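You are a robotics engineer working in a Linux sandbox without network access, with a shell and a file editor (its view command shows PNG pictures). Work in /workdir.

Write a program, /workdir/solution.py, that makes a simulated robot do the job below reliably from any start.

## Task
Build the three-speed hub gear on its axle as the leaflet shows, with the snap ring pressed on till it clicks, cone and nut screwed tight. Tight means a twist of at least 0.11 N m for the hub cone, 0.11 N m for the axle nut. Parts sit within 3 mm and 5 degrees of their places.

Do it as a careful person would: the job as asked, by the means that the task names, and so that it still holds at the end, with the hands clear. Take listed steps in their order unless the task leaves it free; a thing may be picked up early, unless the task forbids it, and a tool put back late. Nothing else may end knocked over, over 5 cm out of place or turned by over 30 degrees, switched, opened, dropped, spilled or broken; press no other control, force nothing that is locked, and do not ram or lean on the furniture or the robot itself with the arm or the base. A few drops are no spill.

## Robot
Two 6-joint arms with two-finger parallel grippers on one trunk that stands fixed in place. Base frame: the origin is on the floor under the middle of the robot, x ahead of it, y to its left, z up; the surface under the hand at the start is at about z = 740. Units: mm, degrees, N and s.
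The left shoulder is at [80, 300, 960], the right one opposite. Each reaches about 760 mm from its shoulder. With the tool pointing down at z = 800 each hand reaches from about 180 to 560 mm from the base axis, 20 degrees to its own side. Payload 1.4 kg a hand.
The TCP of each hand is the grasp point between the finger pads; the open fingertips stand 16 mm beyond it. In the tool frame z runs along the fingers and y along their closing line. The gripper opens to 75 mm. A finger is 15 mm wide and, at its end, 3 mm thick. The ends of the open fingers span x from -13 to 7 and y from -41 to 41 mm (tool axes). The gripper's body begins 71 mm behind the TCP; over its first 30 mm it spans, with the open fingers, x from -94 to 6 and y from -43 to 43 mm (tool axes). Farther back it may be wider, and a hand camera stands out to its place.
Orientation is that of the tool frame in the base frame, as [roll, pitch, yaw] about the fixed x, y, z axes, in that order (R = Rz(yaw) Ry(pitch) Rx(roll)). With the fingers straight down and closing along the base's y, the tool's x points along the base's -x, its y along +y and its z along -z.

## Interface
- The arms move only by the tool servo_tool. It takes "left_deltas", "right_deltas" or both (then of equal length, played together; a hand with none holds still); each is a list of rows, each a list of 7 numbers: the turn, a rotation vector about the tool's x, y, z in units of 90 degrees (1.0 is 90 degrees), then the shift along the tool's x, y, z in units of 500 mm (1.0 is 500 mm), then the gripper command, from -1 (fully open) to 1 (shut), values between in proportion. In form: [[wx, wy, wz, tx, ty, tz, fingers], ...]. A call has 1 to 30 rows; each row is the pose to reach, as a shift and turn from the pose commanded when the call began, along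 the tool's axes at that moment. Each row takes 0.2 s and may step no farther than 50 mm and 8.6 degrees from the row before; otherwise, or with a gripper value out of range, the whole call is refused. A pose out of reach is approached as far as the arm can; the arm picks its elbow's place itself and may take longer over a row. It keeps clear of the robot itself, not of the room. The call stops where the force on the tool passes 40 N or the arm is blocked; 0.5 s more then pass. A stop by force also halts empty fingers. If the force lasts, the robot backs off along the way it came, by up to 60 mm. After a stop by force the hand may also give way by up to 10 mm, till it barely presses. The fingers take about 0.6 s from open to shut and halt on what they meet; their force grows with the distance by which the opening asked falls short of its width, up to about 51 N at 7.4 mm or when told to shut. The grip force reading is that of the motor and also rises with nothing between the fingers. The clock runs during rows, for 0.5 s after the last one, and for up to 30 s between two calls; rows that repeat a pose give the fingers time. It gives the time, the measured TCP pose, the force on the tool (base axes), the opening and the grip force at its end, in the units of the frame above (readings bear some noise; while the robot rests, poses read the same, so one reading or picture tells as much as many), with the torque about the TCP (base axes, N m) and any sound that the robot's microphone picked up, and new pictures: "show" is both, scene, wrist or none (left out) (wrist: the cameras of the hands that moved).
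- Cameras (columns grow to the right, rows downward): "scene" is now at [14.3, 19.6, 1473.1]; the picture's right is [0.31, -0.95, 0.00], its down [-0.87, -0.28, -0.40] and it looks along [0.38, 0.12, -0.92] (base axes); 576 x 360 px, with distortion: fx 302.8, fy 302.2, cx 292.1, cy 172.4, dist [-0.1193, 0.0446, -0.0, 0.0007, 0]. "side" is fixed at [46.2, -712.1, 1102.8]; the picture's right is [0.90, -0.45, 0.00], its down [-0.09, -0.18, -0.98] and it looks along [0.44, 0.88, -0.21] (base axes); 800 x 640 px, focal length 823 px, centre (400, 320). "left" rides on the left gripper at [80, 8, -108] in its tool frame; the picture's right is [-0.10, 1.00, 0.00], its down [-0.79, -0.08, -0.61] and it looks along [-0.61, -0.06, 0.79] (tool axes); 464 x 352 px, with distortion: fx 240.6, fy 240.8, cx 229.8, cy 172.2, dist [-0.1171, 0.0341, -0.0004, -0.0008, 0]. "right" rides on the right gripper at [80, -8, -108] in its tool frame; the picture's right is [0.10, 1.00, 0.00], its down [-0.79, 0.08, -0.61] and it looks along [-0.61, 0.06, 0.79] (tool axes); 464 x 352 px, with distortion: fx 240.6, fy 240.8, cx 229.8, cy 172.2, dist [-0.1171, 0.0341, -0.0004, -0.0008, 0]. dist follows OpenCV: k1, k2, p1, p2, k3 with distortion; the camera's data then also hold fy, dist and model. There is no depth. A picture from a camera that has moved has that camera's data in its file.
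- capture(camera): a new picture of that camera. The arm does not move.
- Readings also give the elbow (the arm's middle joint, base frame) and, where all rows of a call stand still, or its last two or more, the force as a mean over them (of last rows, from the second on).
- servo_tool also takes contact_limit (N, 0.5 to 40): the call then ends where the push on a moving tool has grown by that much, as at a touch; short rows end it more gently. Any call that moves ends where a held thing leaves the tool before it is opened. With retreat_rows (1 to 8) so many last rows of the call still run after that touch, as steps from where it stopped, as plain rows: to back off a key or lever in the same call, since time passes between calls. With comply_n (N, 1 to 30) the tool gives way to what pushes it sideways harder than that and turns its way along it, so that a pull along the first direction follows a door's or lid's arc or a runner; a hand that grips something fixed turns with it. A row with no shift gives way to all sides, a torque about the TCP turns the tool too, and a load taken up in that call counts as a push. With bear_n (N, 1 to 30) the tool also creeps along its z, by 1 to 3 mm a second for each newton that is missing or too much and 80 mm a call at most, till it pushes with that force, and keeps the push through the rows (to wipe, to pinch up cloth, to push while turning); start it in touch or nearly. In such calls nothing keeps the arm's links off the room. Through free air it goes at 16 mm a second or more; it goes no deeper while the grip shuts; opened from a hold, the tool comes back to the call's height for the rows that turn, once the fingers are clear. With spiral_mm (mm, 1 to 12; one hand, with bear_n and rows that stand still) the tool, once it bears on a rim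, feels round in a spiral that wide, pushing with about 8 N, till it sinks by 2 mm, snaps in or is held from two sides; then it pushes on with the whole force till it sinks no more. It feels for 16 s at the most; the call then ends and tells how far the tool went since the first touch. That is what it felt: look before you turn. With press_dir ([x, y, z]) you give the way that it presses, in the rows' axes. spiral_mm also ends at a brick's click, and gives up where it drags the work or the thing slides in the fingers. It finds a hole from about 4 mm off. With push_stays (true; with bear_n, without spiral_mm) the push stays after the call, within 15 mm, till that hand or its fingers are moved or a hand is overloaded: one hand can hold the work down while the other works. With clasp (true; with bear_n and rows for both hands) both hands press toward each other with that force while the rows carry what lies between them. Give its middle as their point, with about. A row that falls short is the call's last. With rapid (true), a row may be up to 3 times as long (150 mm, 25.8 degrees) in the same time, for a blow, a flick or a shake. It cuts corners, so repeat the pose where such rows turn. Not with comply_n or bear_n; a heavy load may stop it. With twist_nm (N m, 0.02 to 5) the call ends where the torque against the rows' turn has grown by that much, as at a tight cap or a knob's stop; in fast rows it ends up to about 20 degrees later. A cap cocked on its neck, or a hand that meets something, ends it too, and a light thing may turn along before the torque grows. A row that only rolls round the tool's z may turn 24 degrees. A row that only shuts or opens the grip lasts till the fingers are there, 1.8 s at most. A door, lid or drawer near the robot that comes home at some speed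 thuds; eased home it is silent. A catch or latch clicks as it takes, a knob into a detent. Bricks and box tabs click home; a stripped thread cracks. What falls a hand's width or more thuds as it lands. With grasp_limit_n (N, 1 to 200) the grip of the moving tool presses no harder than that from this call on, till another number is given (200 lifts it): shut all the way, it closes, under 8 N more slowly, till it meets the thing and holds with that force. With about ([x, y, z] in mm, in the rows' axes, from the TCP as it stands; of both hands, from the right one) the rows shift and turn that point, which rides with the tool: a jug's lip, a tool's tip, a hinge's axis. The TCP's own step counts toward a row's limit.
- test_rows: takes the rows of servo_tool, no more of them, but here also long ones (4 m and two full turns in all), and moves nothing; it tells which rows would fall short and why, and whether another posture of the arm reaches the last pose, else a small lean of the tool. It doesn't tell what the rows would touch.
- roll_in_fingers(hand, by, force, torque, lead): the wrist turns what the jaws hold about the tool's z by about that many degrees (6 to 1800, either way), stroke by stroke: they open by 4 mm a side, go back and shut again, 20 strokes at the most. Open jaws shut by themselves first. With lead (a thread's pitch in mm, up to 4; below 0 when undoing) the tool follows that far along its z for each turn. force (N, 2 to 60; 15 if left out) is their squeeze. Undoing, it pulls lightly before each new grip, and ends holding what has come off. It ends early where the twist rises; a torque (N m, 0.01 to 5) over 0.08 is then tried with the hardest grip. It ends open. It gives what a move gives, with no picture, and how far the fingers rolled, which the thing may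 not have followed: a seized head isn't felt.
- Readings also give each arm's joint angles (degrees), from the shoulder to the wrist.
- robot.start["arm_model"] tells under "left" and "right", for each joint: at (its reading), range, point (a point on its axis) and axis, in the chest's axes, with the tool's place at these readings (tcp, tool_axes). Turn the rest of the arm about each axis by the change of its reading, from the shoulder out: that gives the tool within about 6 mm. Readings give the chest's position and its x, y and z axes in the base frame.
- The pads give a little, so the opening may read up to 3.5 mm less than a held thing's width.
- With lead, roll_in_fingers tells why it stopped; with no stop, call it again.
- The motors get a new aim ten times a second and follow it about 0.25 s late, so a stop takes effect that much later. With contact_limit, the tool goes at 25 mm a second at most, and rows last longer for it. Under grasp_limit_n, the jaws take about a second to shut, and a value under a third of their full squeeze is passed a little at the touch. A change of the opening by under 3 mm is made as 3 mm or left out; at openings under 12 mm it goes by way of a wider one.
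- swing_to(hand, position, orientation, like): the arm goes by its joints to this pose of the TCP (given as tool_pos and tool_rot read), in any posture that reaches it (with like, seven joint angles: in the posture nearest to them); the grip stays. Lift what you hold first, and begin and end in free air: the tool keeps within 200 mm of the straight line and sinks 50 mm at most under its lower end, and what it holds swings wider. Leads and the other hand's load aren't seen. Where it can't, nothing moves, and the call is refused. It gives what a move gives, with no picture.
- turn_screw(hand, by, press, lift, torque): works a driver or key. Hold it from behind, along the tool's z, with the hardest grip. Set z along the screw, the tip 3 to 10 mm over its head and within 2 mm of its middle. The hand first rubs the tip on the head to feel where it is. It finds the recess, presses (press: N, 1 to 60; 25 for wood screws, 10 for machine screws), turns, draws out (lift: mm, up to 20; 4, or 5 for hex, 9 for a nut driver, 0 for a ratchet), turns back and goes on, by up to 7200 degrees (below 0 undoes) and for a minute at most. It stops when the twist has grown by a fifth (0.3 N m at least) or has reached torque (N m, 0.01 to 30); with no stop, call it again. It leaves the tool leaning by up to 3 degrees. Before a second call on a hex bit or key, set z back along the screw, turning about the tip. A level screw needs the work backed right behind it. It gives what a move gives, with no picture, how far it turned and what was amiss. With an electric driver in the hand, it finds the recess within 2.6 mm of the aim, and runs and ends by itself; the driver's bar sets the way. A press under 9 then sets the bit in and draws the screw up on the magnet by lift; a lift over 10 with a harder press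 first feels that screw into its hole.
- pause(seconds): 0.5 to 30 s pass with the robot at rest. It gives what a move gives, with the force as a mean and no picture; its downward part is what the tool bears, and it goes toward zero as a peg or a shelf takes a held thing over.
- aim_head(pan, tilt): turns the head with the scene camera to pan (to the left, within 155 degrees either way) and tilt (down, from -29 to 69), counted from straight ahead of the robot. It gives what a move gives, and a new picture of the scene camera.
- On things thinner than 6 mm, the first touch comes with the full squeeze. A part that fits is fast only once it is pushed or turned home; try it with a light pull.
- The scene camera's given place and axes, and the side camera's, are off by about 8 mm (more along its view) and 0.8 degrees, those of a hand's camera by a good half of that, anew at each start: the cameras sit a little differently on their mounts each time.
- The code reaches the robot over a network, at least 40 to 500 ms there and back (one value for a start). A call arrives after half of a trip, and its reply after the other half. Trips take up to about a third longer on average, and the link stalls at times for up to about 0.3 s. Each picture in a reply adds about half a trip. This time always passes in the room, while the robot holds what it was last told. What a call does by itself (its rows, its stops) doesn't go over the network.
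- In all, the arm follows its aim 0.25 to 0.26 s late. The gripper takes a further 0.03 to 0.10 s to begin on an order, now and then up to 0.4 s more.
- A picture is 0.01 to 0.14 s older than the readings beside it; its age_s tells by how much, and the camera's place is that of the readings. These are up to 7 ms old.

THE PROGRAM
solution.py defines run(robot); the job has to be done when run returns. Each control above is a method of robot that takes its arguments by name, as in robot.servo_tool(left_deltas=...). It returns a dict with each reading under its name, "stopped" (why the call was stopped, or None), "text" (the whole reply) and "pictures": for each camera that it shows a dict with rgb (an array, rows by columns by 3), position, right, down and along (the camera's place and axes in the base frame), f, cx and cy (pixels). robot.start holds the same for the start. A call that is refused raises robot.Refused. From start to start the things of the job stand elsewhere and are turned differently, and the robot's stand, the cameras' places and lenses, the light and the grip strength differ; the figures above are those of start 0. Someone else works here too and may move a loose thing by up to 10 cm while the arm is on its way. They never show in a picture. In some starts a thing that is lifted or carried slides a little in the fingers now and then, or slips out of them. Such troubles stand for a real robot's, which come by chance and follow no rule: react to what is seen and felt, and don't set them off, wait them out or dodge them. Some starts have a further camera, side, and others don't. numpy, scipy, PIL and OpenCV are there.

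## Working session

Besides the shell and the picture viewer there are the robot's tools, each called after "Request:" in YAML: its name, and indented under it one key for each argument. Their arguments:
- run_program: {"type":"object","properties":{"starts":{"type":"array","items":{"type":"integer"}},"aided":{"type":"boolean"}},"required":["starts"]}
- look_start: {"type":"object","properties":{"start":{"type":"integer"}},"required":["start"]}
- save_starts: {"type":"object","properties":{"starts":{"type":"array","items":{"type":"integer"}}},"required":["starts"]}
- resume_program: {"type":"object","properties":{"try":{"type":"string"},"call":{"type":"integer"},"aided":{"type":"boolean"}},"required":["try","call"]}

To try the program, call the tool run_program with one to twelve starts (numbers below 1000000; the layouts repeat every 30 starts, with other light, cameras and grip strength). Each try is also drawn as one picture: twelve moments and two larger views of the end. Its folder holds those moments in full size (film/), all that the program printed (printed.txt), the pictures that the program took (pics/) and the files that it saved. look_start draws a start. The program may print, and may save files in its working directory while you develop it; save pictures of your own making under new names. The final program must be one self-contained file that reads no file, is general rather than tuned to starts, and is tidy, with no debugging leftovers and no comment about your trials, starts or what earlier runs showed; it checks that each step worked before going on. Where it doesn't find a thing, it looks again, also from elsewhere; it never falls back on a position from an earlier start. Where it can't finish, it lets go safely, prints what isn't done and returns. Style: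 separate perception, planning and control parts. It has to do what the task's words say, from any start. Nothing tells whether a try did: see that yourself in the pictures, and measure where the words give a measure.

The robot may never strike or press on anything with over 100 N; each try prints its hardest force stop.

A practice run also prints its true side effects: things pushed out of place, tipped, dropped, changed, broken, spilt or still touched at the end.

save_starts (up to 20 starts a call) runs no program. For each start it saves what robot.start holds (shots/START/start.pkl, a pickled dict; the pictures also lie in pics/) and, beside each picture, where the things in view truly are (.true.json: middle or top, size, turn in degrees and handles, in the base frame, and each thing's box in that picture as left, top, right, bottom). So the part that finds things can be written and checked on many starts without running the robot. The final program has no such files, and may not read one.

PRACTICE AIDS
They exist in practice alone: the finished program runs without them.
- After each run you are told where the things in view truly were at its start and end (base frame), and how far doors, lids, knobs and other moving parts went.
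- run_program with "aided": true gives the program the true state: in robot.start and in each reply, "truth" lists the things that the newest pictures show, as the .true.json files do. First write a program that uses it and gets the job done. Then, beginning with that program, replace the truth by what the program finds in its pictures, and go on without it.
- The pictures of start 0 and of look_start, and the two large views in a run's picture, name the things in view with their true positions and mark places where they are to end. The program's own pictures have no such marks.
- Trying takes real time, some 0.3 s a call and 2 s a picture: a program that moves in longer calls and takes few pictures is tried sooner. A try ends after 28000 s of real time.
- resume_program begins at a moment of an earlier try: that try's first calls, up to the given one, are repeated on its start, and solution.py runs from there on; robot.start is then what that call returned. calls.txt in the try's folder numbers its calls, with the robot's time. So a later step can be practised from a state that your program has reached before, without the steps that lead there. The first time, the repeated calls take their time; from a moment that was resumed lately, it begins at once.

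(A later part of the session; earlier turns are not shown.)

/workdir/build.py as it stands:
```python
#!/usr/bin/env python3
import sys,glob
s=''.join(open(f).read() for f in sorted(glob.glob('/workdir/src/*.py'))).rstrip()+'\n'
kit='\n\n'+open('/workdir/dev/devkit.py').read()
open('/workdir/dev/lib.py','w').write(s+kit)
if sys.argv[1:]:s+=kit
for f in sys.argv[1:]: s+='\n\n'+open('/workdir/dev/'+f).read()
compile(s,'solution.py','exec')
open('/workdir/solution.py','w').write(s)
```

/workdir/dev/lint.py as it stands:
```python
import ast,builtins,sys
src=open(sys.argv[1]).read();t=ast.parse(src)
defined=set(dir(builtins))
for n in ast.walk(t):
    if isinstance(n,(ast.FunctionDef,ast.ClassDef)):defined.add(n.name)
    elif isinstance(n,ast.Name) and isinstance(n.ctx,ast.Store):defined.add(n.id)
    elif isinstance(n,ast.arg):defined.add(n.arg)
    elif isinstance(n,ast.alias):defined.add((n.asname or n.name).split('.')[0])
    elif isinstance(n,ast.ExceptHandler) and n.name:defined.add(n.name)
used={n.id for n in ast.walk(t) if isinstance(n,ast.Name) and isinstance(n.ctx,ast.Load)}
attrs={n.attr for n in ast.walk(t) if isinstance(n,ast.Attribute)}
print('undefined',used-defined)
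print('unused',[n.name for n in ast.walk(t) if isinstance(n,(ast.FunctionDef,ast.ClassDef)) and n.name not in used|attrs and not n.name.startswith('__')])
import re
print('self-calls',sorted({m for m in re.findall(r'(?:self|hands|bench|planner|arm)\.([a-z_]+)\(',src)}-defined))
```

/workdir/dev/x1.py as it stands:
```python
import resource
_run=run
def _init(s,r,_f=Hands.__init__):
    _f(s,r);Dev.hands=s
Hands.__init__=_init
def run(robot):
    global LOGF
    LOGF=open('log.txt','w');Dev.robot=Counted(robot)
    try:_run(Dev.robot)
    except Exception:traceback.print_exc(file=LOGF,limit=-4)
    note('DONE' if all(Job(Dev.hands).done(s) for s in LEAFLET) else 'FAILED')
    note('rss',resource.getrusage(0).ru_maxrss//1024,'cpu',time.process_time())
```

```bash
cd /workdir; ./build.py x1.py && cd dev && python lint.py ../solution.py; cat ../src/70_handling.py
```

```text
undefined set()
unused ['persistent_id', 'reducer_override', 'persistent_load']
self-calls []
# ---------------------------------------------------------------------------
# Control: taking parts and setting them down
# ---------------------------------------------------------------------------

SWEEP = [(240, 945, -10, [(-45, 0), (-10, 0), (25, -10), (60, -25)]),
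         (370, 940, -3, [(68, -25), (42, -10), (15, 25), (-12, 0), (-40, 0)]),
         (470, 930, 15, [(-25, 0), (0, -10), (20, 25), (44, -10)])]


SEARCH = [(-0.7, 0, 0), (-0.7, 0, 0), (-1, 0.5, 0), (-0.2, -0.5, 0), (-0.7, 0, 3), (-0.7, 0, -3), (0.3, 0.3, 0), (-1.7, -0.3, 0),
          (-0.7, 0, 6), (-0.7, 0, -6), (-0.7, 1, 0), (-0.7, -1, 0), (0.3, 0, 2), (-1.5, 0, -2), (-0.7, 0, 9), (-0.7, 0, -9)]
TWIST = 0.25


def arc(start, end, step=7):
    """Bearings from one to another, easing in and out."""
    return start + wrap(end - start) * eased(math.ceil(abs(wrap(end - start)) / step) + 2)


class Hands:
    """Both arms, with what they know of the bench."""

    def __init__(self, robot):
        self.arms = [Arm(robot, "left"), Arm(robot, "right")]
        self.arms[0].other, self.arms[1].other = self.arms[::-1]
        self.bench = self.planner = self.background = None
        self.sweeps = 0

    def sweep(self):
        """Views of the whole bench; each sweep looks from other places than the one before."""
        views, (aside, out) = [], ((0, 0), (-11, 25), (7, -25))[self.sweeps % 3]
        self.sweeps += 1
        for arm in self.arms:
            for reach, height, pitch, bearings in SWEEP:
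                for inward, twisted in bearings:
                    arm.swing(arm.outlook(inward + aside, reach + out, height, pitch + out / 5, twisted))
                    views.append(arm.look())
            arm.swing(arm.rest)
        return views

    def close_ups(self):
        views = []
        for arm in self.arms:
            for tool in self.planner.close_ups(arm):
                with contextlib.suppress(Setback):
                    self.travel(arm, arm.body.joints(tool))
                    views.append(arm.look())
            self.retire(arm)
        return views

    def get_acquainted(self):
        """Finds the fixture, the tray and the parts, and learns the arms' errors on the way."""
        for arm in self.arms:
            arm.reset(arm.rest)
        views = self.sweep()
        for arm in self.arms:
            arm.body.find_mount([view.picture for view in views if view.own.body is arm.body][::2], Arm.WIDE)
        calibration = calibrate([arm.body for arm in self.arms], [view.update() for view in views])
        self.planner = Planner(Bench(calibration), self.arms)
        self.planner.bench.find_clutter(views)
        close = self.close_ups()
        dump((views, close, calibration), "survey.pkl")
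        refine(calibration, close)
        self.planner.bench = self.bench = Bench(calibration)
        self.bench.take_stock([view.update() for view in views + close])
        checkpoint("survey")

    def travel(self, arm, joints):
        if any(one.load is not None and not one.gripping for one in self.arms):
            raise Setback("the part has slipped out")
        load = None if arm.load is None else apply(arm.hold, np.concatenate(arm.load.kind.shape.hulls))
        route = self.planner.route(arm, joints, load)
        arm.reset(arm.aim)
        arm.swing(*route)

    def rise(self, arm, height, speed=40):
        arm.glide(self.planner.highest(arm, arm.goal, height), speed)

    def retire(self, arm):
        if np.abs(arm.aim - arm.rest).max() > 3:
            self.travel(arm, arm.rest)

    def close_in(self, part, way):
        """Brings the open fingers down round a part by sight, unless it proves to be turned otherwise than thought."""
        arm, planned, pitch, yaw = way.arm, azimuth_of(way.pick), round(pitch_of(way.pick)), yaw_of(part.pose)
        self.retire(arm.other)
        hover = arm.body.joints(raised(way.pick, HOVER))
        aside = self.planner.vantage(arm, hover)
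        self.travel(arm, hover + aside)
        arm.grip(way.opening)
        arm.swing(hover + 0.85 * aside)
        approach = Approach(self.bench, part, arm.look())
        arm.swing(hover)
        for attempt in range(6):
            if approach.locate(arm.look()) < 0.4:
                part.doubted = True
                raise Setback(f"the {part.kind.name} is not where it was")
            azimuth = min(grasp_azimuths(part, pitch, way.anyhow), key=lambda azimuth: abs(wrap(azimuth - planned)))
            tool = shifted(grasp(part, azimuth, pitch), direction(azimuth) * way.beyond)
            keyed_otherwise = part.kind in (PLATE, SPROCKET) and not way.anyhow and abs(wrap(yaw_of(part.pose) - yaw, 120)) > 12
            if not attempt and (keyed_otherwise or abs(wrap(azimuth - planned)) > 20 or not self.planner.reaches(arm, tool, 1)):
                return False
            miss = rot(-UP * azimuth) @ (apply(arm.tool, FINGERTIP[0]) - apply(tool, FINGERTIP[0]))
            note("closing in", miss)
            if (np.abs(miss) < np.array([2.2, 1.8, 5 if part.lying else 1.1]) + 0.4 * max(0, attempt - 2)).all():
                return True
            if not attempt:
                arm.glide(raised(tool, HOVER))
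                arm.settle(raised(tool, 16), 1.5)
                continue
            if attempt > 1 and miss[2] < 2.5 and not part.lying:
                arm.learn(0.3)
            arm.trace([raised(tool, height) for height in (10, 10, 7, 4, 2, 0.7, 0)])
        raise Setback(f"the fingers do not get round the {part.kind.name}")

    def take(self, part, way):
        """Grips a part and lifts it, unless the way has to be planned anew."""
        arm = way.arm
        if not self.close_in(part, way):
            return False
        self.grip(arm, part, arm.tool)
        (self.bench.loose if part.home is None else self.bench.on_tray).remove(part)
        part.home = part.site = None
        self.rise(arm, HOVER, 60)
        if part.lying and part.kind is PIN:
            arm.grip(0, grasp_limit_n=GRIPS[PIN].force)
        arm.learn(0.5)
        return True

    @staticmethod
    def grip(arm, part, tool):
        """Shuts the fingers, which are at the tool pose, on a part."""
        arm.hold = hold_of(part, tool)
        arm.grip(0, grasp_limit_n=14 if part.lying else GRIPS[part.kind].force)
        note("gripped", arm.opening, width_in(part.kind, arm.hold))
        if not -3.6 < arm.opening - width_in(part.kind, arm.hold) < 2.5:
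            raise Setback(f"the fingers missed the {part.kind.name}")
        arm.load = part

    def set_down(self, arm, tool):
        """Lowers the held part, at a tool pose, till it rests on the bench."""
        part = arm.load
        tool = raised(tool, TABLE - apply(tool @ arm.hold, np.concatenate(part.kind.shape.hulls))[:, 2].min())
        self.retire(arm.other)
        self.travel(arm, arm.body.joints(raised(tool, HOVER)))
        arm.settle(raised(tool, 10), 1.5)
        yielding = UP + 0.7 * math.sin(math.radians(2 * pitch_of(tool))) * direction(azimuth_of(tool))
        for height in np.arange(3, -10, -1.0):
            arm.glide(raised(tool, height), 15)
            note("down", height, (arm.tool @ arm.hold - tool @ arm.hold)[:3, 3])
            if (arm.tool @ arm.hold - raised(tool, height) @ arm.hold)[:3, 3] @ yielding > 1.8:
                break
        part.pose = settled(part.kind, arm.tool @ arm.hold)
        self.let_go(arm)
        self.bench.loose.append(part)
        self.rise(arm, HOVER)

    def views(self, arm):
        """A view by the working hand and one by the watching hand."""
        views = [arm.look(), arm.other.look(still=True)]
        views[1].attend(self.background, [one.body for one in self.bench.built])
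        return views

    def gauge(self, arm, free=(), known=True):
        """Measures the held part and the free parts of the stack; gives the hold with the hand's own error in it."""
        part, views = arm.load, self.views(arm)
        gauge = Gauge(self.bench, views, apply(arm.tool, FINGERTIP[0]), free)
        good = gauge.measure(part, arm.hold, known)
        note("gauge", part or free[-1], views, gauge.riders[part or free[-1]].score, None if good else gauge.riders[part or free[-1]].pose, "|", np.array([rider.score for rider in gauge.riders.values()]), round(gauge.fingers.score, 2), "" if part is None else (inv(gauge.tool) @ gauge.riders[part].pose)[:3, 3].round(1), *[(untwist(one.pose)[[0, 1, 2, 5]] - np.r_[self.bench.axle, 0]).round(1) for one in free if one is not free[-1] or part])
        if not good:
            raise Setback("the parts at the axle do not look as they should")
        if part is None:
            return inv(arm.tool) @ gauge.tool
        arm.hold = inv(gauge.tool) @ part.pose
        return inv(arm.tool) @ part.pose

    def watch(self, arm, tools, heights):
        """Brings the idle arm to where it sees the axle while this one works at the tool poses."""
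        points = self.bench.axle + np.outer(heights, UP)
        joints = self.planner.lookout(arm.other, tools, points)
        if arm.other.opening > 20:
            arm.other.grip(0)
        self.travel(arm.other, joints)
        self.background = arm.other.look()
        if arm.load is not None:
            self.background.blockers.append((arm.load.kind.shape, arm.tool @ arm.hold))

    def turn(self, arm, part, angle):
        """Turns a part on the axle, stroke by stroke."""
        grip = GRIPS[part.kind]
        arm, pitch, low, high = self.planner.stroke((arm, arm.other), part, 45, [30])
        tool = functools.partial(self.planner.on_axle, part, pitch=pitch)
        count = math.ceil(abs(angle) / (high - low))
        swept = (low + high) / 2 + angle / count * (eased(math.ceil(abs(angle) / count / 3) + 2) - 0.5)
        start = (low + high - angle / count) / 2
        note("turn", arm.side, angle, low, high, count)
        self.retire(arm.other)
        self.travel(arm, arm.body.joints(self.planner.highest(arm, tool(start), AXLE_TOP + TABLE - part.pose[2, 3])))
        arm.grip(wide_for(part.kind))
        for stroke in range(count):
            if stroke:
                arm.trace([tool(azimuth) for azimuth in swept[::-2]])
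            arm.settle(tool(start), 1.5)
            arm.grip(0, grasp_limit_n=15)
            before = azimuth_of(arm.tool)
            note("gripped", arm.opening, grip.width)
            arm.trace([tool(azimuth) for azimuth in swept])
            self.bench.move(part, turned(part.pose, UP * wrap(azimuth_of(arm.tool) - before), part.pose[:3, 3]))
            note("turned", untwist(inv(arm.goal) @ arm.tool), yaw_of(part.pose))
            arm.grip(wide_for(part.kind))
        self.rise(arm, AXLE_TOP + TABLE - part.pose[2, 3], 100)

    def present(self, arm, step, hold):
        """An empty site of the step that the arm can reach with this hold, turned toward it if need be."""
        for _ in range(3):
            sites, room = self.bench.sites(step), self.planner.room()
            for site in sites:
                if self.planner.placing(arm, room, site, hold, [GAP_AT_AXLE]) is not None:
                    return site
            if not sites[0].step.eccentric:
                break
            facing = heading(arm.chain.base - self.bench.axle)
            angle = min((wrap(facing - heading(site.seat()[:3, 3] - self.bench.axle)) for site in sites), key=abs)
            self.turn(arm, sites[0].movable[0], angle - np.clip(angle, -15, 15))
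        raise Setback(f"the {step.kind.name} cannot be brought to its place")

    def bring(self, arm, site):
        """Carries the held part over the axle and gauges it there, under the other hand's eye; gives the hold."""
        step, place = site.step, self.planner.placing(arm, self.planner.room([arm.load]), site, arm.hold)
        if place is None:
            raise Setback(f"the {step.kind.name} is held so that it cannot be seated")
        above = self.planner.highest(arm, place, AXLE_TOP + 12 - step.height)
        waiting = shifted(raised(above, 14), direction(azimuth_of(place)) * -35)
        self.travel(arm, arm.body.joints(waiting))
        self.watch(arm, [waiting, above, between(above, place, 0.5), place], (30, step.height, AXLE_TOP + 20))
        arm.glide(above)
        hold = self.gauge(arm, site.movable, known=False)
        note("hold", untwist(arm.hold)[:3], untwist(inv(grasp(Part(step.kind, upright(UP * 900)), 0, pitch_of(arm.tool))) @ upright(UP * 900))[:3])
        if not self.planner.seats(arm, self.planner.room(), step, site.seat(yaw_of(arm.load.pose)) @ inv(arm.hold), GRAZING):
            raise Setback(f"the {step.kind.name} has shifted in the fingers")
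        return hold

    def line_up(self, arm, tool, within):
        """Comes down to just above a tool pose, again and again till the readings put the hand within so much of it."""
        point = FINGERTIP[0] if arm.load is None else arm.hold[:3, 3]
        for _ in range(6):
            arm.trace([raised(tool, 7)] * 2 + [raised(tool, height) for height in (5, 3.5, 2.5)])
            miss = rot(-UP * azimuth_of(tool)) @ (apply(arm.tool, point) - apply(raised(tool, 2.5), point))
            note("lined", miss)
            if (np.abs(miss) < (1.3 * within, within, 1.5)).all():
                return
            if norm(miss) > 8:
                raise Setback(f"the {arm.side} hand is held up")
            arm.learn(0.2 if norm(miss) < 2 else 0.4)

    def enter(self, arm, site, entry, hold):
        """Gets the held part's foot past a height at which the fit becomes tight; gives the hold."""
        part = arm.load

        def tool(height, offset=(0, 0, 0)):
            outward, across, turn = offset
            seat = site.seat(yaw_of(part.pose), entry + height) @ upright((0, 0, 0), turn * (site.step.period == 120))
            return shifted(seat, rot(UP * azimuth_of(arm.goal)) @ (outward, across, 0)) @ inv(hold)

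        if site.step.eccentric and part.pose[2, 3] - TABLE > entry + 20:
            arm.glide(tool(part.pose[2, 3] - TABLE - entry - 3, (-5, 0, 0)))
            arm.glide(tool(9, (-5, 0, 0)))
        for attempt, offset in enumerate(SEARCH):
            if attempt or part.pose[2, 3] - TABLE > entry + 20:
                arm.glide(tool(5, offset), 30)
                hold = self.gauge(arm, site.movable)
            self.line_up(arm, tool(0, offset), 0.7)
            arm.trace([tool(height, offset) for height in (1.5, 0.5, -0.5, -1.5, -2.5, -3.5)])
            reached = rot(-UP * azimuth_of(arm.goal)) @ (arm.tool @ hold - tool(0) @ hold)[:3, 3]
            note("ENTER", part.kind.name, entry, reached, arm.reply[arm.side + "_wrist_force"])
            if reached[2] < -1.2:
                try:
                    found = self.gauge(arm, site.movable)
                except Setback:
                    if reached[2] < -3:
                        return hold
                    raise
                miss = (part.pose - tool(0) @ hold)[:3, 3]
                if miss[2] < -1.5 and norm(miss[:2]) < 3:
                    return found
        raise Setback(f"the {part.kind.name} does not go in")

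    def sink(self, arm, site, height, hold):
        """Lowers the held part bit by bit to a height; gives the height at which it rests."""
        start = (arm.goal @ hold)[2, 3] - TABLE
        for goal in np.linspace(start, height, math.ceil(abs(start - height) / 8) + 1)[1:]:
            arm.glide(site.seat(yaw_of(arm.load.pose), goal) @ inv(hold), 20)
            if (arm.tool @ hold)[2, 3] - TABLE > goal + 3.5:
                break
        return (arm.tool @ hold)[2, 3] - TABLE

    def lower(self, arm, site, hold):
        """Lowers the held part through its fits on to its seat."""
        part, step = arm.load, site.step
        for entry in step.entries:
            hold = self.enter(arm, site, entry, hold)
        for _ in range(3):
            height = self.sink(arm, site, step.height - 1 - step.drop / 2, hold)
            seat = site.seat(yaw_of(part.pose))
            note("SEAT", part.kind.name, (arm.tool @ hold - seat)[:3, 3], arm.reply[arm.side + "_wrist_force"])
            if height < step.height + 2:
                part.pose = seat
                return
            hold = self.enter(arm, site, max(height, step.height + 3.5), hold)
        raise Setback(f"the {part.kind.name} does not go home")

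    @staticmethod
    def let_go(arm):
        arm.trim = np.zeros(6)
        arm.trace([arm.tool] * 2)
        arm.grip(loose_for(arm.load.kind))
        arm.load = None

    def shift(self, part, site=None):
        """Moves a part to a bare spot from which it is easier to take."""
        way = self.planner.detour(part, site)
        note("detour", part.kind.name, way.arm.side, pitch_of(way.pick), self.planner.askew(way.arm, way.pick), way.place[:3, 3], self.planner.askew(way.arm, way.place), way.opening)
        if self.take(part, way):
            self.set_down(way.arm, way.place)

    def fetch(self, step):
        """Takes a part of the step, or else moves it to where it can be taken."""
        site = self.bench.sites(step)[0]
        parts = sorted((part for part in self.bench.on_tray + self.bench.loose if part.kind is step.kind), key=lambda part: part.lying)
        if not parts:
            raise Setback(f"the {step.kind.name} was not found")
        part, way = next(((part, way) for part in parts for way in [self.planner.way(part, site)] if way), (parts[0], None))
        if way is None:
            return self.shift(part, site)
        note("way", step.kind.name, way.arm.side, pitch_of(way.pick), self.planner.askew(way.arm, way.pick), self.planner.askew(way.arm, way.place))
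        self.present(way.arm, step, hold_of(part, way.pick))
        self.take(part, way)

    def seat(self, arm, step):
        """Brings the held part to a site of the step and lets it go there."""
        part, room = arm.load, self.planner.room([arm.load])
        site = next((site for site in self.bench.sites(step) if self.planner.placing(arm, room, site, arm.hold) is not None), None)
        if site is None:
            raise Setback(f"the {step.kind.name} is held so that it cannot be seated")
        part.site = site
        hold = self.bring(arm, site)
        checkpoint(f"over{len(self.bench.built)}", (arm, site, hold))
        arm.heard = arm.other.heard = ""
        self.lower(arm, site, hold)
        self.let_go(arm)
        self.bench.build_in(part)
        self.rise(arm, 25)
        self.secure(arm, part)

    def put_aside(self, arm):
        """Sets the held part down on a bare spot, as nearly upright as its hold allows."""
        axis = arm.hold[:3, 2]
        pitch = np.clip(math.degrees(math.atan2(-axis[0], -axis[2])), TIPPING, TIPPED)
        note("aside", pitch, axis)
        place = next(self.planner.set_downs(arm, arm.load, arm.hold, pitch), None)
        if place is None:
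            raise Setback(f"there is no room to set the {arm.load.kind.name} down")
        self.set_down(arm, place[0])

    def back_out(self, arm):
        """Lifts a hand straight out of whatever it was at, with its part if it still has that."""
        if arm.load is not None:
            arm.grip(0)
            if not arm.gripping:
                self.bench.lose(arm.load, arm.tool @ arm.hold)
                arm.load = None
        elif arm.gripping:
            arm.grip(arm.opening + 10)
        tool, arm.trim = arm.goal, np.zeros(6)
        points = apply(tool, FINGERTIP if arm.load is None else np.r_[FINGERTIP, apply(arm.hold, np.concatenate(arm.load.kind.shape.hulls))])
        clear = TABLE + (AXLE_TOP + 12 if norm((points[0] - self.bench.axle)[:2]) < 70 else 70)
        if clear > points[:, 2].min():
            self.rise(arm, clear - points[:, 2].min())

    def look_round(self):
        """Looks at the whole bench anew."""
        for arm in self.arms:
            self.retire(arm)
        views = self.sweep()
        dump(views, f"sweep{Dev.calls}.pkl")
        with contextlib.suppress(Setback):
            self.bench.follow_tray(views)
        self.bench.take_stock(views)

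    def come_to(self, part):
        """Brings an open hand to just above a part on the axle, under the other hand's eye; gives that hand's arm."""
        way = next(self.planner.safe_picks(part, pitches_for(part.kind), self.planner.room([part])), None)
        if way is None:
            raise Setback(f"no hand reaches the {part.kind.name}")
        arm, tool = way.arm, raised(way.pick, 25)
        above = self.planner.highest(arm, tool, TABLE + AXLE_TOP - 5 - part.pose[2, 3])
        self.retire(arm.other)
        self.travel(arm, arm.body.joints(above))
        arm.grip(way.opening)
        self.watch(arm, [above, tool], (30, part.pose[2, 3] - TABLE, AXLE_TOP + 20))
        self.background.blockers.append(part.body)
        arm.glide(tool)
        return arm

    def revisit(self, part):
        """Looks again for a part that was left on the stack, and takes hold of it if it sticks above its seat."""
        site, step, seen = part.site, part.site.step, []
        heights = [*np.arange(step.height - step.drop, step.height + 0.1, 2), *(one for one in step.entries if one < AXLE_TOP)]
        part.pose = site.seat(yaw_of(part.pose), max(heights))
        arm = self.come_to(part)
        views = self.views(arm)
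        for height in heights:
            part.pose = site.seat(yaw_of(part.pose), height)
            gauge = Gauge(self.bench, views, apply(arm.tool, FINGERTIP[0]), [part])
            gauge.measure(None, None, False)
            seen.append((gauge.riders[part].score, part.pose, inv(arm.tool) @ gauge.tool))
        score, part.pose, error = max(seen, key=lambda one: one[0])
        note("revisit", part, views, score, None, np.array([one[0] for one in seen]))
        if score < 0.4:
            self.bench.built.remove(part)
            raise Setback(f"the {part.kind.name} is not on the axle")
        if part.kind in (CONE, NUT, SNAP_RING) and part.pose[2, 3] - TABLE < step.height + 3 or part.seated:
            return self.secure(arm, part)
        tool = grasp(part, azimuth_of(arm.goal), pitch_of(arm.goal)) @ inv(error)
        self.line_up(arm, tool, 1)
        arm.trace([raised(tool, 1), tool])
        self.grip(arm, part, arm.tool @ error)
        self.bench.built.remove(part)
        self.back_out(arm)

    def press(self, arm, part):
        """Presses on the snap ring's top with both fingertips, ever harder, till it clicks."""
        for _ in range(4):
            error = self.gauge(arm, [part])
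            tool = raised(grasp(part, azimuth_of(arm.goal), pitch_of(arm.goal)), part.kind.height - GRIPS[part.kind].tip) @ inv(error)
            arm.grip(2 * SNAP_BORE + 2)
            arm.glide(raised(tool, 7))
            self.line_up(arm, tool, 1)
            for push in range(3, 31, 3):
                arm.trace([raised(tool, -1)] * 3, push)
                note("push", push, (arm.tool - tool)[:3, 3], arm.reply[arm.side + "_wrist_force"])
                if arm.clicked:
                    break
            arm.trace([raised(tool, height) for height in (0, 2, 8, 15)], (push / 2, 0, 0, 0))
            if arm.clicked:
                return
        raise Setback("the snap ring does not click")

    def wring(self, arm, part, tools):
        """Shuts the fingers on a threaded part, turns it through the tool poses and lets go; tells whether it resisted."""
        arm.grip(0, grasp_limit_n=60)
        if not -3.6 < arm.opening - GRIPS[part.kind].width < 3.2:
            raise Setback(f"the fingers missed the {part.kind.name}")
        try:
            arm.trace(tools, 3, twist_nm=TWIST)
            resisted = False
        except Setback:
            resisted = True
        note("wrung", resisted, wrap(azimuth_of(arm.tool) - azimuth_of(tools[0])), arm.opening)
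        part.pose = upright(part.pose[:3, 3], azimuth_of(arm.tool))
        arm.trace([arm.tool] * 2)
        arm.grip(wide_for(part.kind))
        return resisted

    def screw(self, part, seat):
        """Turns a part down its thread, stroke by stroke, till it is tight at the height of its seat."""
        arm, pitch, low, high = self.planner.stroke(self.planner.by_nearness(), part, 65, [120, 90, 60])
        tool = functools.partial(self.planner.on_axle, part, pitch=pitch)
        note("screw", arm.side, pitch, low, high)
        self.retire(arm.other)
        self.travel(arm, arm.body.joints(raised(tool(high), 30)))
        self.watch(arm, [tool(azimuth) for azimuth in np.linspace(low, high, 5)] + [tool((low + high) / 2)], (30, seat, AXLE_TOP + 10))
        self.background.blockers.append(part.body)
        arm.grip(wide_for(part.kind))
        arm.glide(tool(high), 30)
        resisted = 0
        for stroke in range(round(4500 / (high - low))):
            start = high - (high + 3 - yaw_of(part.pose)) % 60 + 3 if part.kind is NUT else high
            arm.trace([raised(tool(azimuth), 1) for azimuth in arc(azimuth_of(arm.goal), start)] + [tool(start)] * 2)
            if stroke % 4 == 0 or resisted == 2:
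                self.gauge(arm, [part])
            if resisted == 2 and part.pose[2, 3] - TABLE < seat + 1.5:
                return arm
            resisted = min(2, resisted + 1) * self.wring(arm, part, [tool(azimuth) for azimuth in arc(start, low, 3 if resisted else 7)])
        raise Setback(f"the {part.kind.name} does not screw down")

    def secure(self, arm, part):
        """Presses or screws home the part that was just let go, if it needs that, and makes sure that it sits right."""
        step = part.site.step
        if part.kind in (CONE, NUT):
            arm = self.screw(part, step.height - step.drop)
        else:
            if part.kind is SNAP_RING and not any(one.clicked for one in self.arms):
                self.press(arm, part)
            part.pose = part.site.seat(yaw_of(part.pose), step.height - step.drop)
            self.gauge(arm, [*part.carriers[::-1], part])
            if not part.seated:
                raise Setback(f"the {part.kind.name} does not sit right")
        part.secured = True
        self.bench.true_up()
        self.rise(arm, max(0, AXLE_TOP - 5 - step.height) + 25 * (part.kind in (CONE, NUT)), 100)
        checkpoint(f"built{len(self.bench.built) - 1}")
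```

Request:
run_program:
  starts: [86,32]

```text
start 86: the program ran to its end; ended at 2021 s after 1098 calls; force stops 0; side effects: none; picture: runs/060_start86/film.png
truly, at the start (base frame, mm): planet cage middle [299.0, -166.0, 749.0], turned -143.0 degrees; pinion pin middle [493.0, -200.0, 764.0], turned -105.0 degrees; planet pinion middle [325.0, 40.0, 745.0], turned -127.0 degrees; pinion pin middle [483.0, -239.0, 764.0], turned -105.0 degrees; planet pinion middle [580.0, 58.0, 745.0], turned 49.0 degrees; pinion pin middle [472.0, -277.0, 764.0], turned -105.0 degrees; planet pinion middle [477.0, 236.0, 745.0], turned -98.0 degrees; cage plate middle [545.0, -230.0, 762.0], turned -65.0 degrees; sliding clutch middle [330.0, 99.0, 749.0], turned -148.0 degrees; gear ring middle [564.0, -20.0, 760.0], turned -90.0 degrees; clutch spring middle [537.0, -498.0, 749.0], turned -68.0 degrees; pawl middle [490.0, -482.0, 747.0], turned 67.0 degrees; pawl middle [498.0, -144.0, 742.0], turned -94.0 degrees; ball ring middle [558.0, 175.0, 750.0], turned -103.0 degrees; sprocket driver middle [380.0, -44.0, 754.0], turned -59.0 degrees; sprocket middle [541.0, -316.0, 762.0], turned -95.0 degrees
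truly, at the end (base frame, mm): planet cage middle [458.0, -120.0, 791.0], turned 176.0 degrees; pinion pin middle [445.0, -111.0, 804.0], turned -145.0 degrees; planet pinion middle [457.0, -135.0, 805.0], turned 13.0 degrees; pinion pin middle [458.0, -135.0, 804.0], turned -33.0 degrees; planet pinion middle [472.0, -112.0, 805.0], turned -89.0 degrees; pinion pin middle [472.0, -112.0, 804.0], turned 101.0 degrees; planet pinion middle [445.0, -111.0, 805.0], turned -140.0 degrees; cage plate middle [458.0, -120.0, 812.0], turned -59.0 degrees; sliding clutch middle [458.0, -120.0, 824.0], turned -178.0 degrees; gear ring middle [459.0, -120.0, 808.0], turned -103.0 degrees; clutch spring middle [458.0, -120.0, 843.0], turned -20.0 degrees; pawl middle [442.0, -116.0, 829.0], turned 81.0 degrees; pawl middle [498.0, -144.0, 742.0], turned -94.0 degrees; ball ring middle [558.0, 175.0, 750.0], turned -103.0 degrees; sprocket driver middle [380.0, -44.0, 754.0], turned -59.0 degrees; sprocket middle [541.0, -316.0, 762.0], turned -95.0 degrees
Stopped: the pawl could not be fitted.
Not fitted: pawl, ball ring, sprocket driver, sprocket, snap ring, ball race, hub cone, axle nut.

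start 32: the program ran to its end; ended at 3246 s after 1976 calls; force stops 0; side effects: pedal tread1 tipped; pedal tread1 was pushed out of place; picture: runs/060_start32/film.png
truly, at the start (base frame, mm): planet cage middle [395.0, 32.0, 749.0], turned -176.0 degrees; pinion pin middle [373.0, -157.0, 764.0], turned -98.0 degrees; planet pinion middle [292.0, -167.0, 745.0], turned 90.0 degrees; pinion pin middle [368.0, -197.0, 764.0], turned -98.0 degrees; planet pinion middle [585.0, 96.0, 745.0], turned 103.0 degrees; pinion pin middle [362.0, -237.0, 764.0], turned -98.0 degrees; planet pinion middle [334.0, 294.0, 745.0], turned 16.0 degrees; cage plate middle [428.0, -181.0, 762.0], turned -58.0 degrees; sliding clutch middle [422.0, 237.0, 749.0], turned 72.0 degrees; gear ring middle [291.0, -40.0, 760.0], turned -23.0 degrees; clutch spring middle [553.0, -96.0, 749.0], turned -45.0 degrees; pawl middle [510.0, -65.0, 747.0], turned 67.0 degrees; pawl middle [276.0, -253.0, 747.0], turned 149.0 degrees; ball ring middle [404.0, 162.0, 750.0], turned -35.0 degrees; sprocket driver middle [309.0, 71.0, 754.0], turned -140.0 degrees; sprocket middle [436.0, -267.0, 762.0], turned -88.0 degrees
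truly, at the end (base frame, mm): planet cage middle [408.0, -70.0, 791.0], turned 46.0 degrees; pinion pin middle [396.0, -59.0, 804.0], turned -179.0 degrees; planet pinion middle [405.0, -85.0, 805.0], turned -125.0 degrees; pinion pin middle [423.0, -64.0, 804.0], turned 75.0 degrees; planet pinion middle [423.0, -64.0, 805.0], turned -36.0 degrees; pinion pin middle [405.0, -85.0, 804.0], turned 37.0 degrees; planet pinion middle [396.0, -59.0, 805.0], turned -21.0 degrees; cage plate middle [408.0, -70.0, 812.0], turned -67.0 degrees; sliding clutch middle [408.0, -70.0, 824.0], turned 31.0 degrees; gear ring middle [408.0, -69.0, 808.0], turned -124.0 degrees; clutch spring middle [408.0, -70.0, 843.0], turned -44.0 degrees; pawl middle [394.0, -60.0, 829.0], turned 55.0 degrees; pawl middle [423.0, -78.0, 829.0], turned 58.0 degrees; ball ring middle [408.0, -70.0, 832.0], turned -59.0 degrees; sprocket driver middle [407.0, -70.0, 846.0], turned -163.0 degrees; sprocket middle [407.0, -70.0, 849.0], turned -41.0 degrees
Stopped: the hub cone could not be fitted.
Not fitted: hub cone, axle nut.
```

```bash
cd /workdir; cat dev/lg.py; python dev/lg.py 060; grep -n "SETBACK\|checkpoint\|detour\|way " runs/060_start86/log.txt | tail -40
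```

```text
#!/usr/bin/env python3
"""lg.py RUNPREFIX : one-screen summary of each try"""
import sys,glob,re
for d in sorted(glob.glob(f'/workdir/runs/{sys.argv[1]}*')):
    try:L=open(d+'/log.txt').read().splitlines()
    except Exception:continue
    built=[l for l in L if l.startswith('checkpoint built')]
    ent={}
    for l in L:
        m=re.search(r'ENTER ([a-z ]+) [\d.]+ \[',l)
        if m:ent[m[1]]=ent.get(m[1],0)+1
    print('==',d.split('/')[-1],built[-1][11:] if built else '-','DONE' if any(' DONE' in l for l in L) else '', 'enters',' '.join(f'{k.split()[-1]}:{v}' for k,v in ent.items()))
    for l in L:
        if re.search('SETBACK|REFUSED|Error|detour|aside|rss|TEXT|Setback:',l) or 'SHORT' in l and 'torque grew' not in l:print('  ',l.strip()[:150])
== 060_start32 built18 call 1339 t 1228  enters cage:2 pin:3 pinion:3 plate:2 clutch:1 ring:2 spring:1 pawl:2 ring:1 driver:2 sprocket:2 ring:1 race:1 cone:1
   SHORT 156 stopped stopped in row 5 (left hand): the held thing left the tool; the commanded pose is now the measured one
   c156 SETBACK the left arm stopped: stopped in row 5 (left hand): the held thing left the tool; the commanded pose is now the measured one
   c439 SETBACK the pinion pin is held so that it cannot be seated
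   c441 SETBACK the pinion pin is held so that it cannot be seated
   c442 aside 44.1 [-0.7  0.  -0.7]
   c971 detour pawl right 20.0 40.0 [394.3  50.2 765.7] 0.0 28
   TEXT 1288 heard: snap
   SHORT 1359 stopped stopped in row 5 (left hand): the held thing left the tool; the commanded pose is now the measured one
   c1359 SETBACK the left arm stopped: stopped in row 5 (left hand): the held thing left the tool; the commanded pose is now the measured one
   c1497 SETBACK the parts at the axle do not look as they should
   c1511 SETBACK the hub cone is not on the axle
   c1605 SETBACK the hub cone is not where it was
   c1697 SETBACK the hub cone is not where it was
   c1789 SETBACK the hub cone is not where it was
   c1881 SETBACK the hub cone is not where it was
   c1973 SETBACK the hub cone is not where it was
   c1976 rss 503 cpu 170.8
== 060_start86 built12 call 834 t 821  enters cage:2 pin:3 pinion:3 plate:2 clutch:1 ring:2 spring:1 pawl:1
   c834 detour pawl right -20.0 -94.4 [397.7  50.3 757.4] -89.7 28
   c855 SETBACK the pawl is not where it was
   c938 SETBACK there is no way to take the pawl
   c938 SETBACK there is no way to take the pawl
   c1018 SETBACK there is no way to take the pawl
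   c1018 SETBACK there is no way to take the pawl
   c1018 SETBACK there is no way to take the pawl
   c1098 SETBACK there is no way to take the pawl
   c1098 SETBACK there is no way to take the pawl
   c1098 rss 483 cpu 113.8
178:checkpoint built7 call 566 t 583
179:   c566 way cage plate right 36.0 15.4 1.2
189:checkpoint over8 call 597 t 607
201:checkpoint built8 call 621 t 634
202:   c621 way sliding clutch right 28.0 2.9 -3.8
212:checkpoint over9 call 652 t 656
220:checkpoint built9 call 675 t 676
221:   c675 way gear ring left 32.0 -3.6 2.9
231:checkpoint over10 call 706 t 699
245:checkpoint built10 call 734 t 728
246:   c734 way clutch spring right 28.0 -1.2 -1.2
256:checkpoint over11 call 765 t 748
262:checkpoint built11 call 784 t 765
263:   c784 way pawl right 44.0 0.7 0.9
273:checkpoint over12 call 814 t 790
281:checkpoint built12 call 834 t 821
282:   c834 detour pawl right -20.0 -94.4 [397.7  50.3 757.4] -89.7 28
290:   c855 SETBACK the pawl is not where it was
291:checkpoint setback855 call 855 t 838
293:checkpoint recovered938 call 938 t 901
294:   c938 SETBACK there is no way to take the pawl
295:checkpoint setback938 call 938 t 902
296:checkpoint recovered938 call 938 t 902
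297:   c938 SETBACK there is no way to take the pawl
298:checkpoint setback938 call 938 t 903
299:checkpoint recovered1018 call 1018 t 957
300:   c1018 SETBACK there is no way to take the pawl
301:checkpoint setback1018 call 1018 t 958
302:checkpoint recovered1018 call 1018 t 958
303:   c1018 SETBACK there is no way to take the pawl
304:checkpoint setback1018 call 1018 t 959
305:checkpoint recovered1018 call 1018 t 959
306:   c1018 SETBACK there is no way to take the pawl
307:checkpoint setback1018 call 1018 t 960
308:checkpoint recovered1098 call 1098 t 1014
309:   c1098 SETBACK there is no way to take the pawl
310:checkpoint setback1098 call 1098 t 1015
311:checkpoint recovered1098 call 1098 t 1015
312:   c1098 SETBACK there is no way to take the pawl
313:checkpoint setback1098 call 1098 t 1016
```

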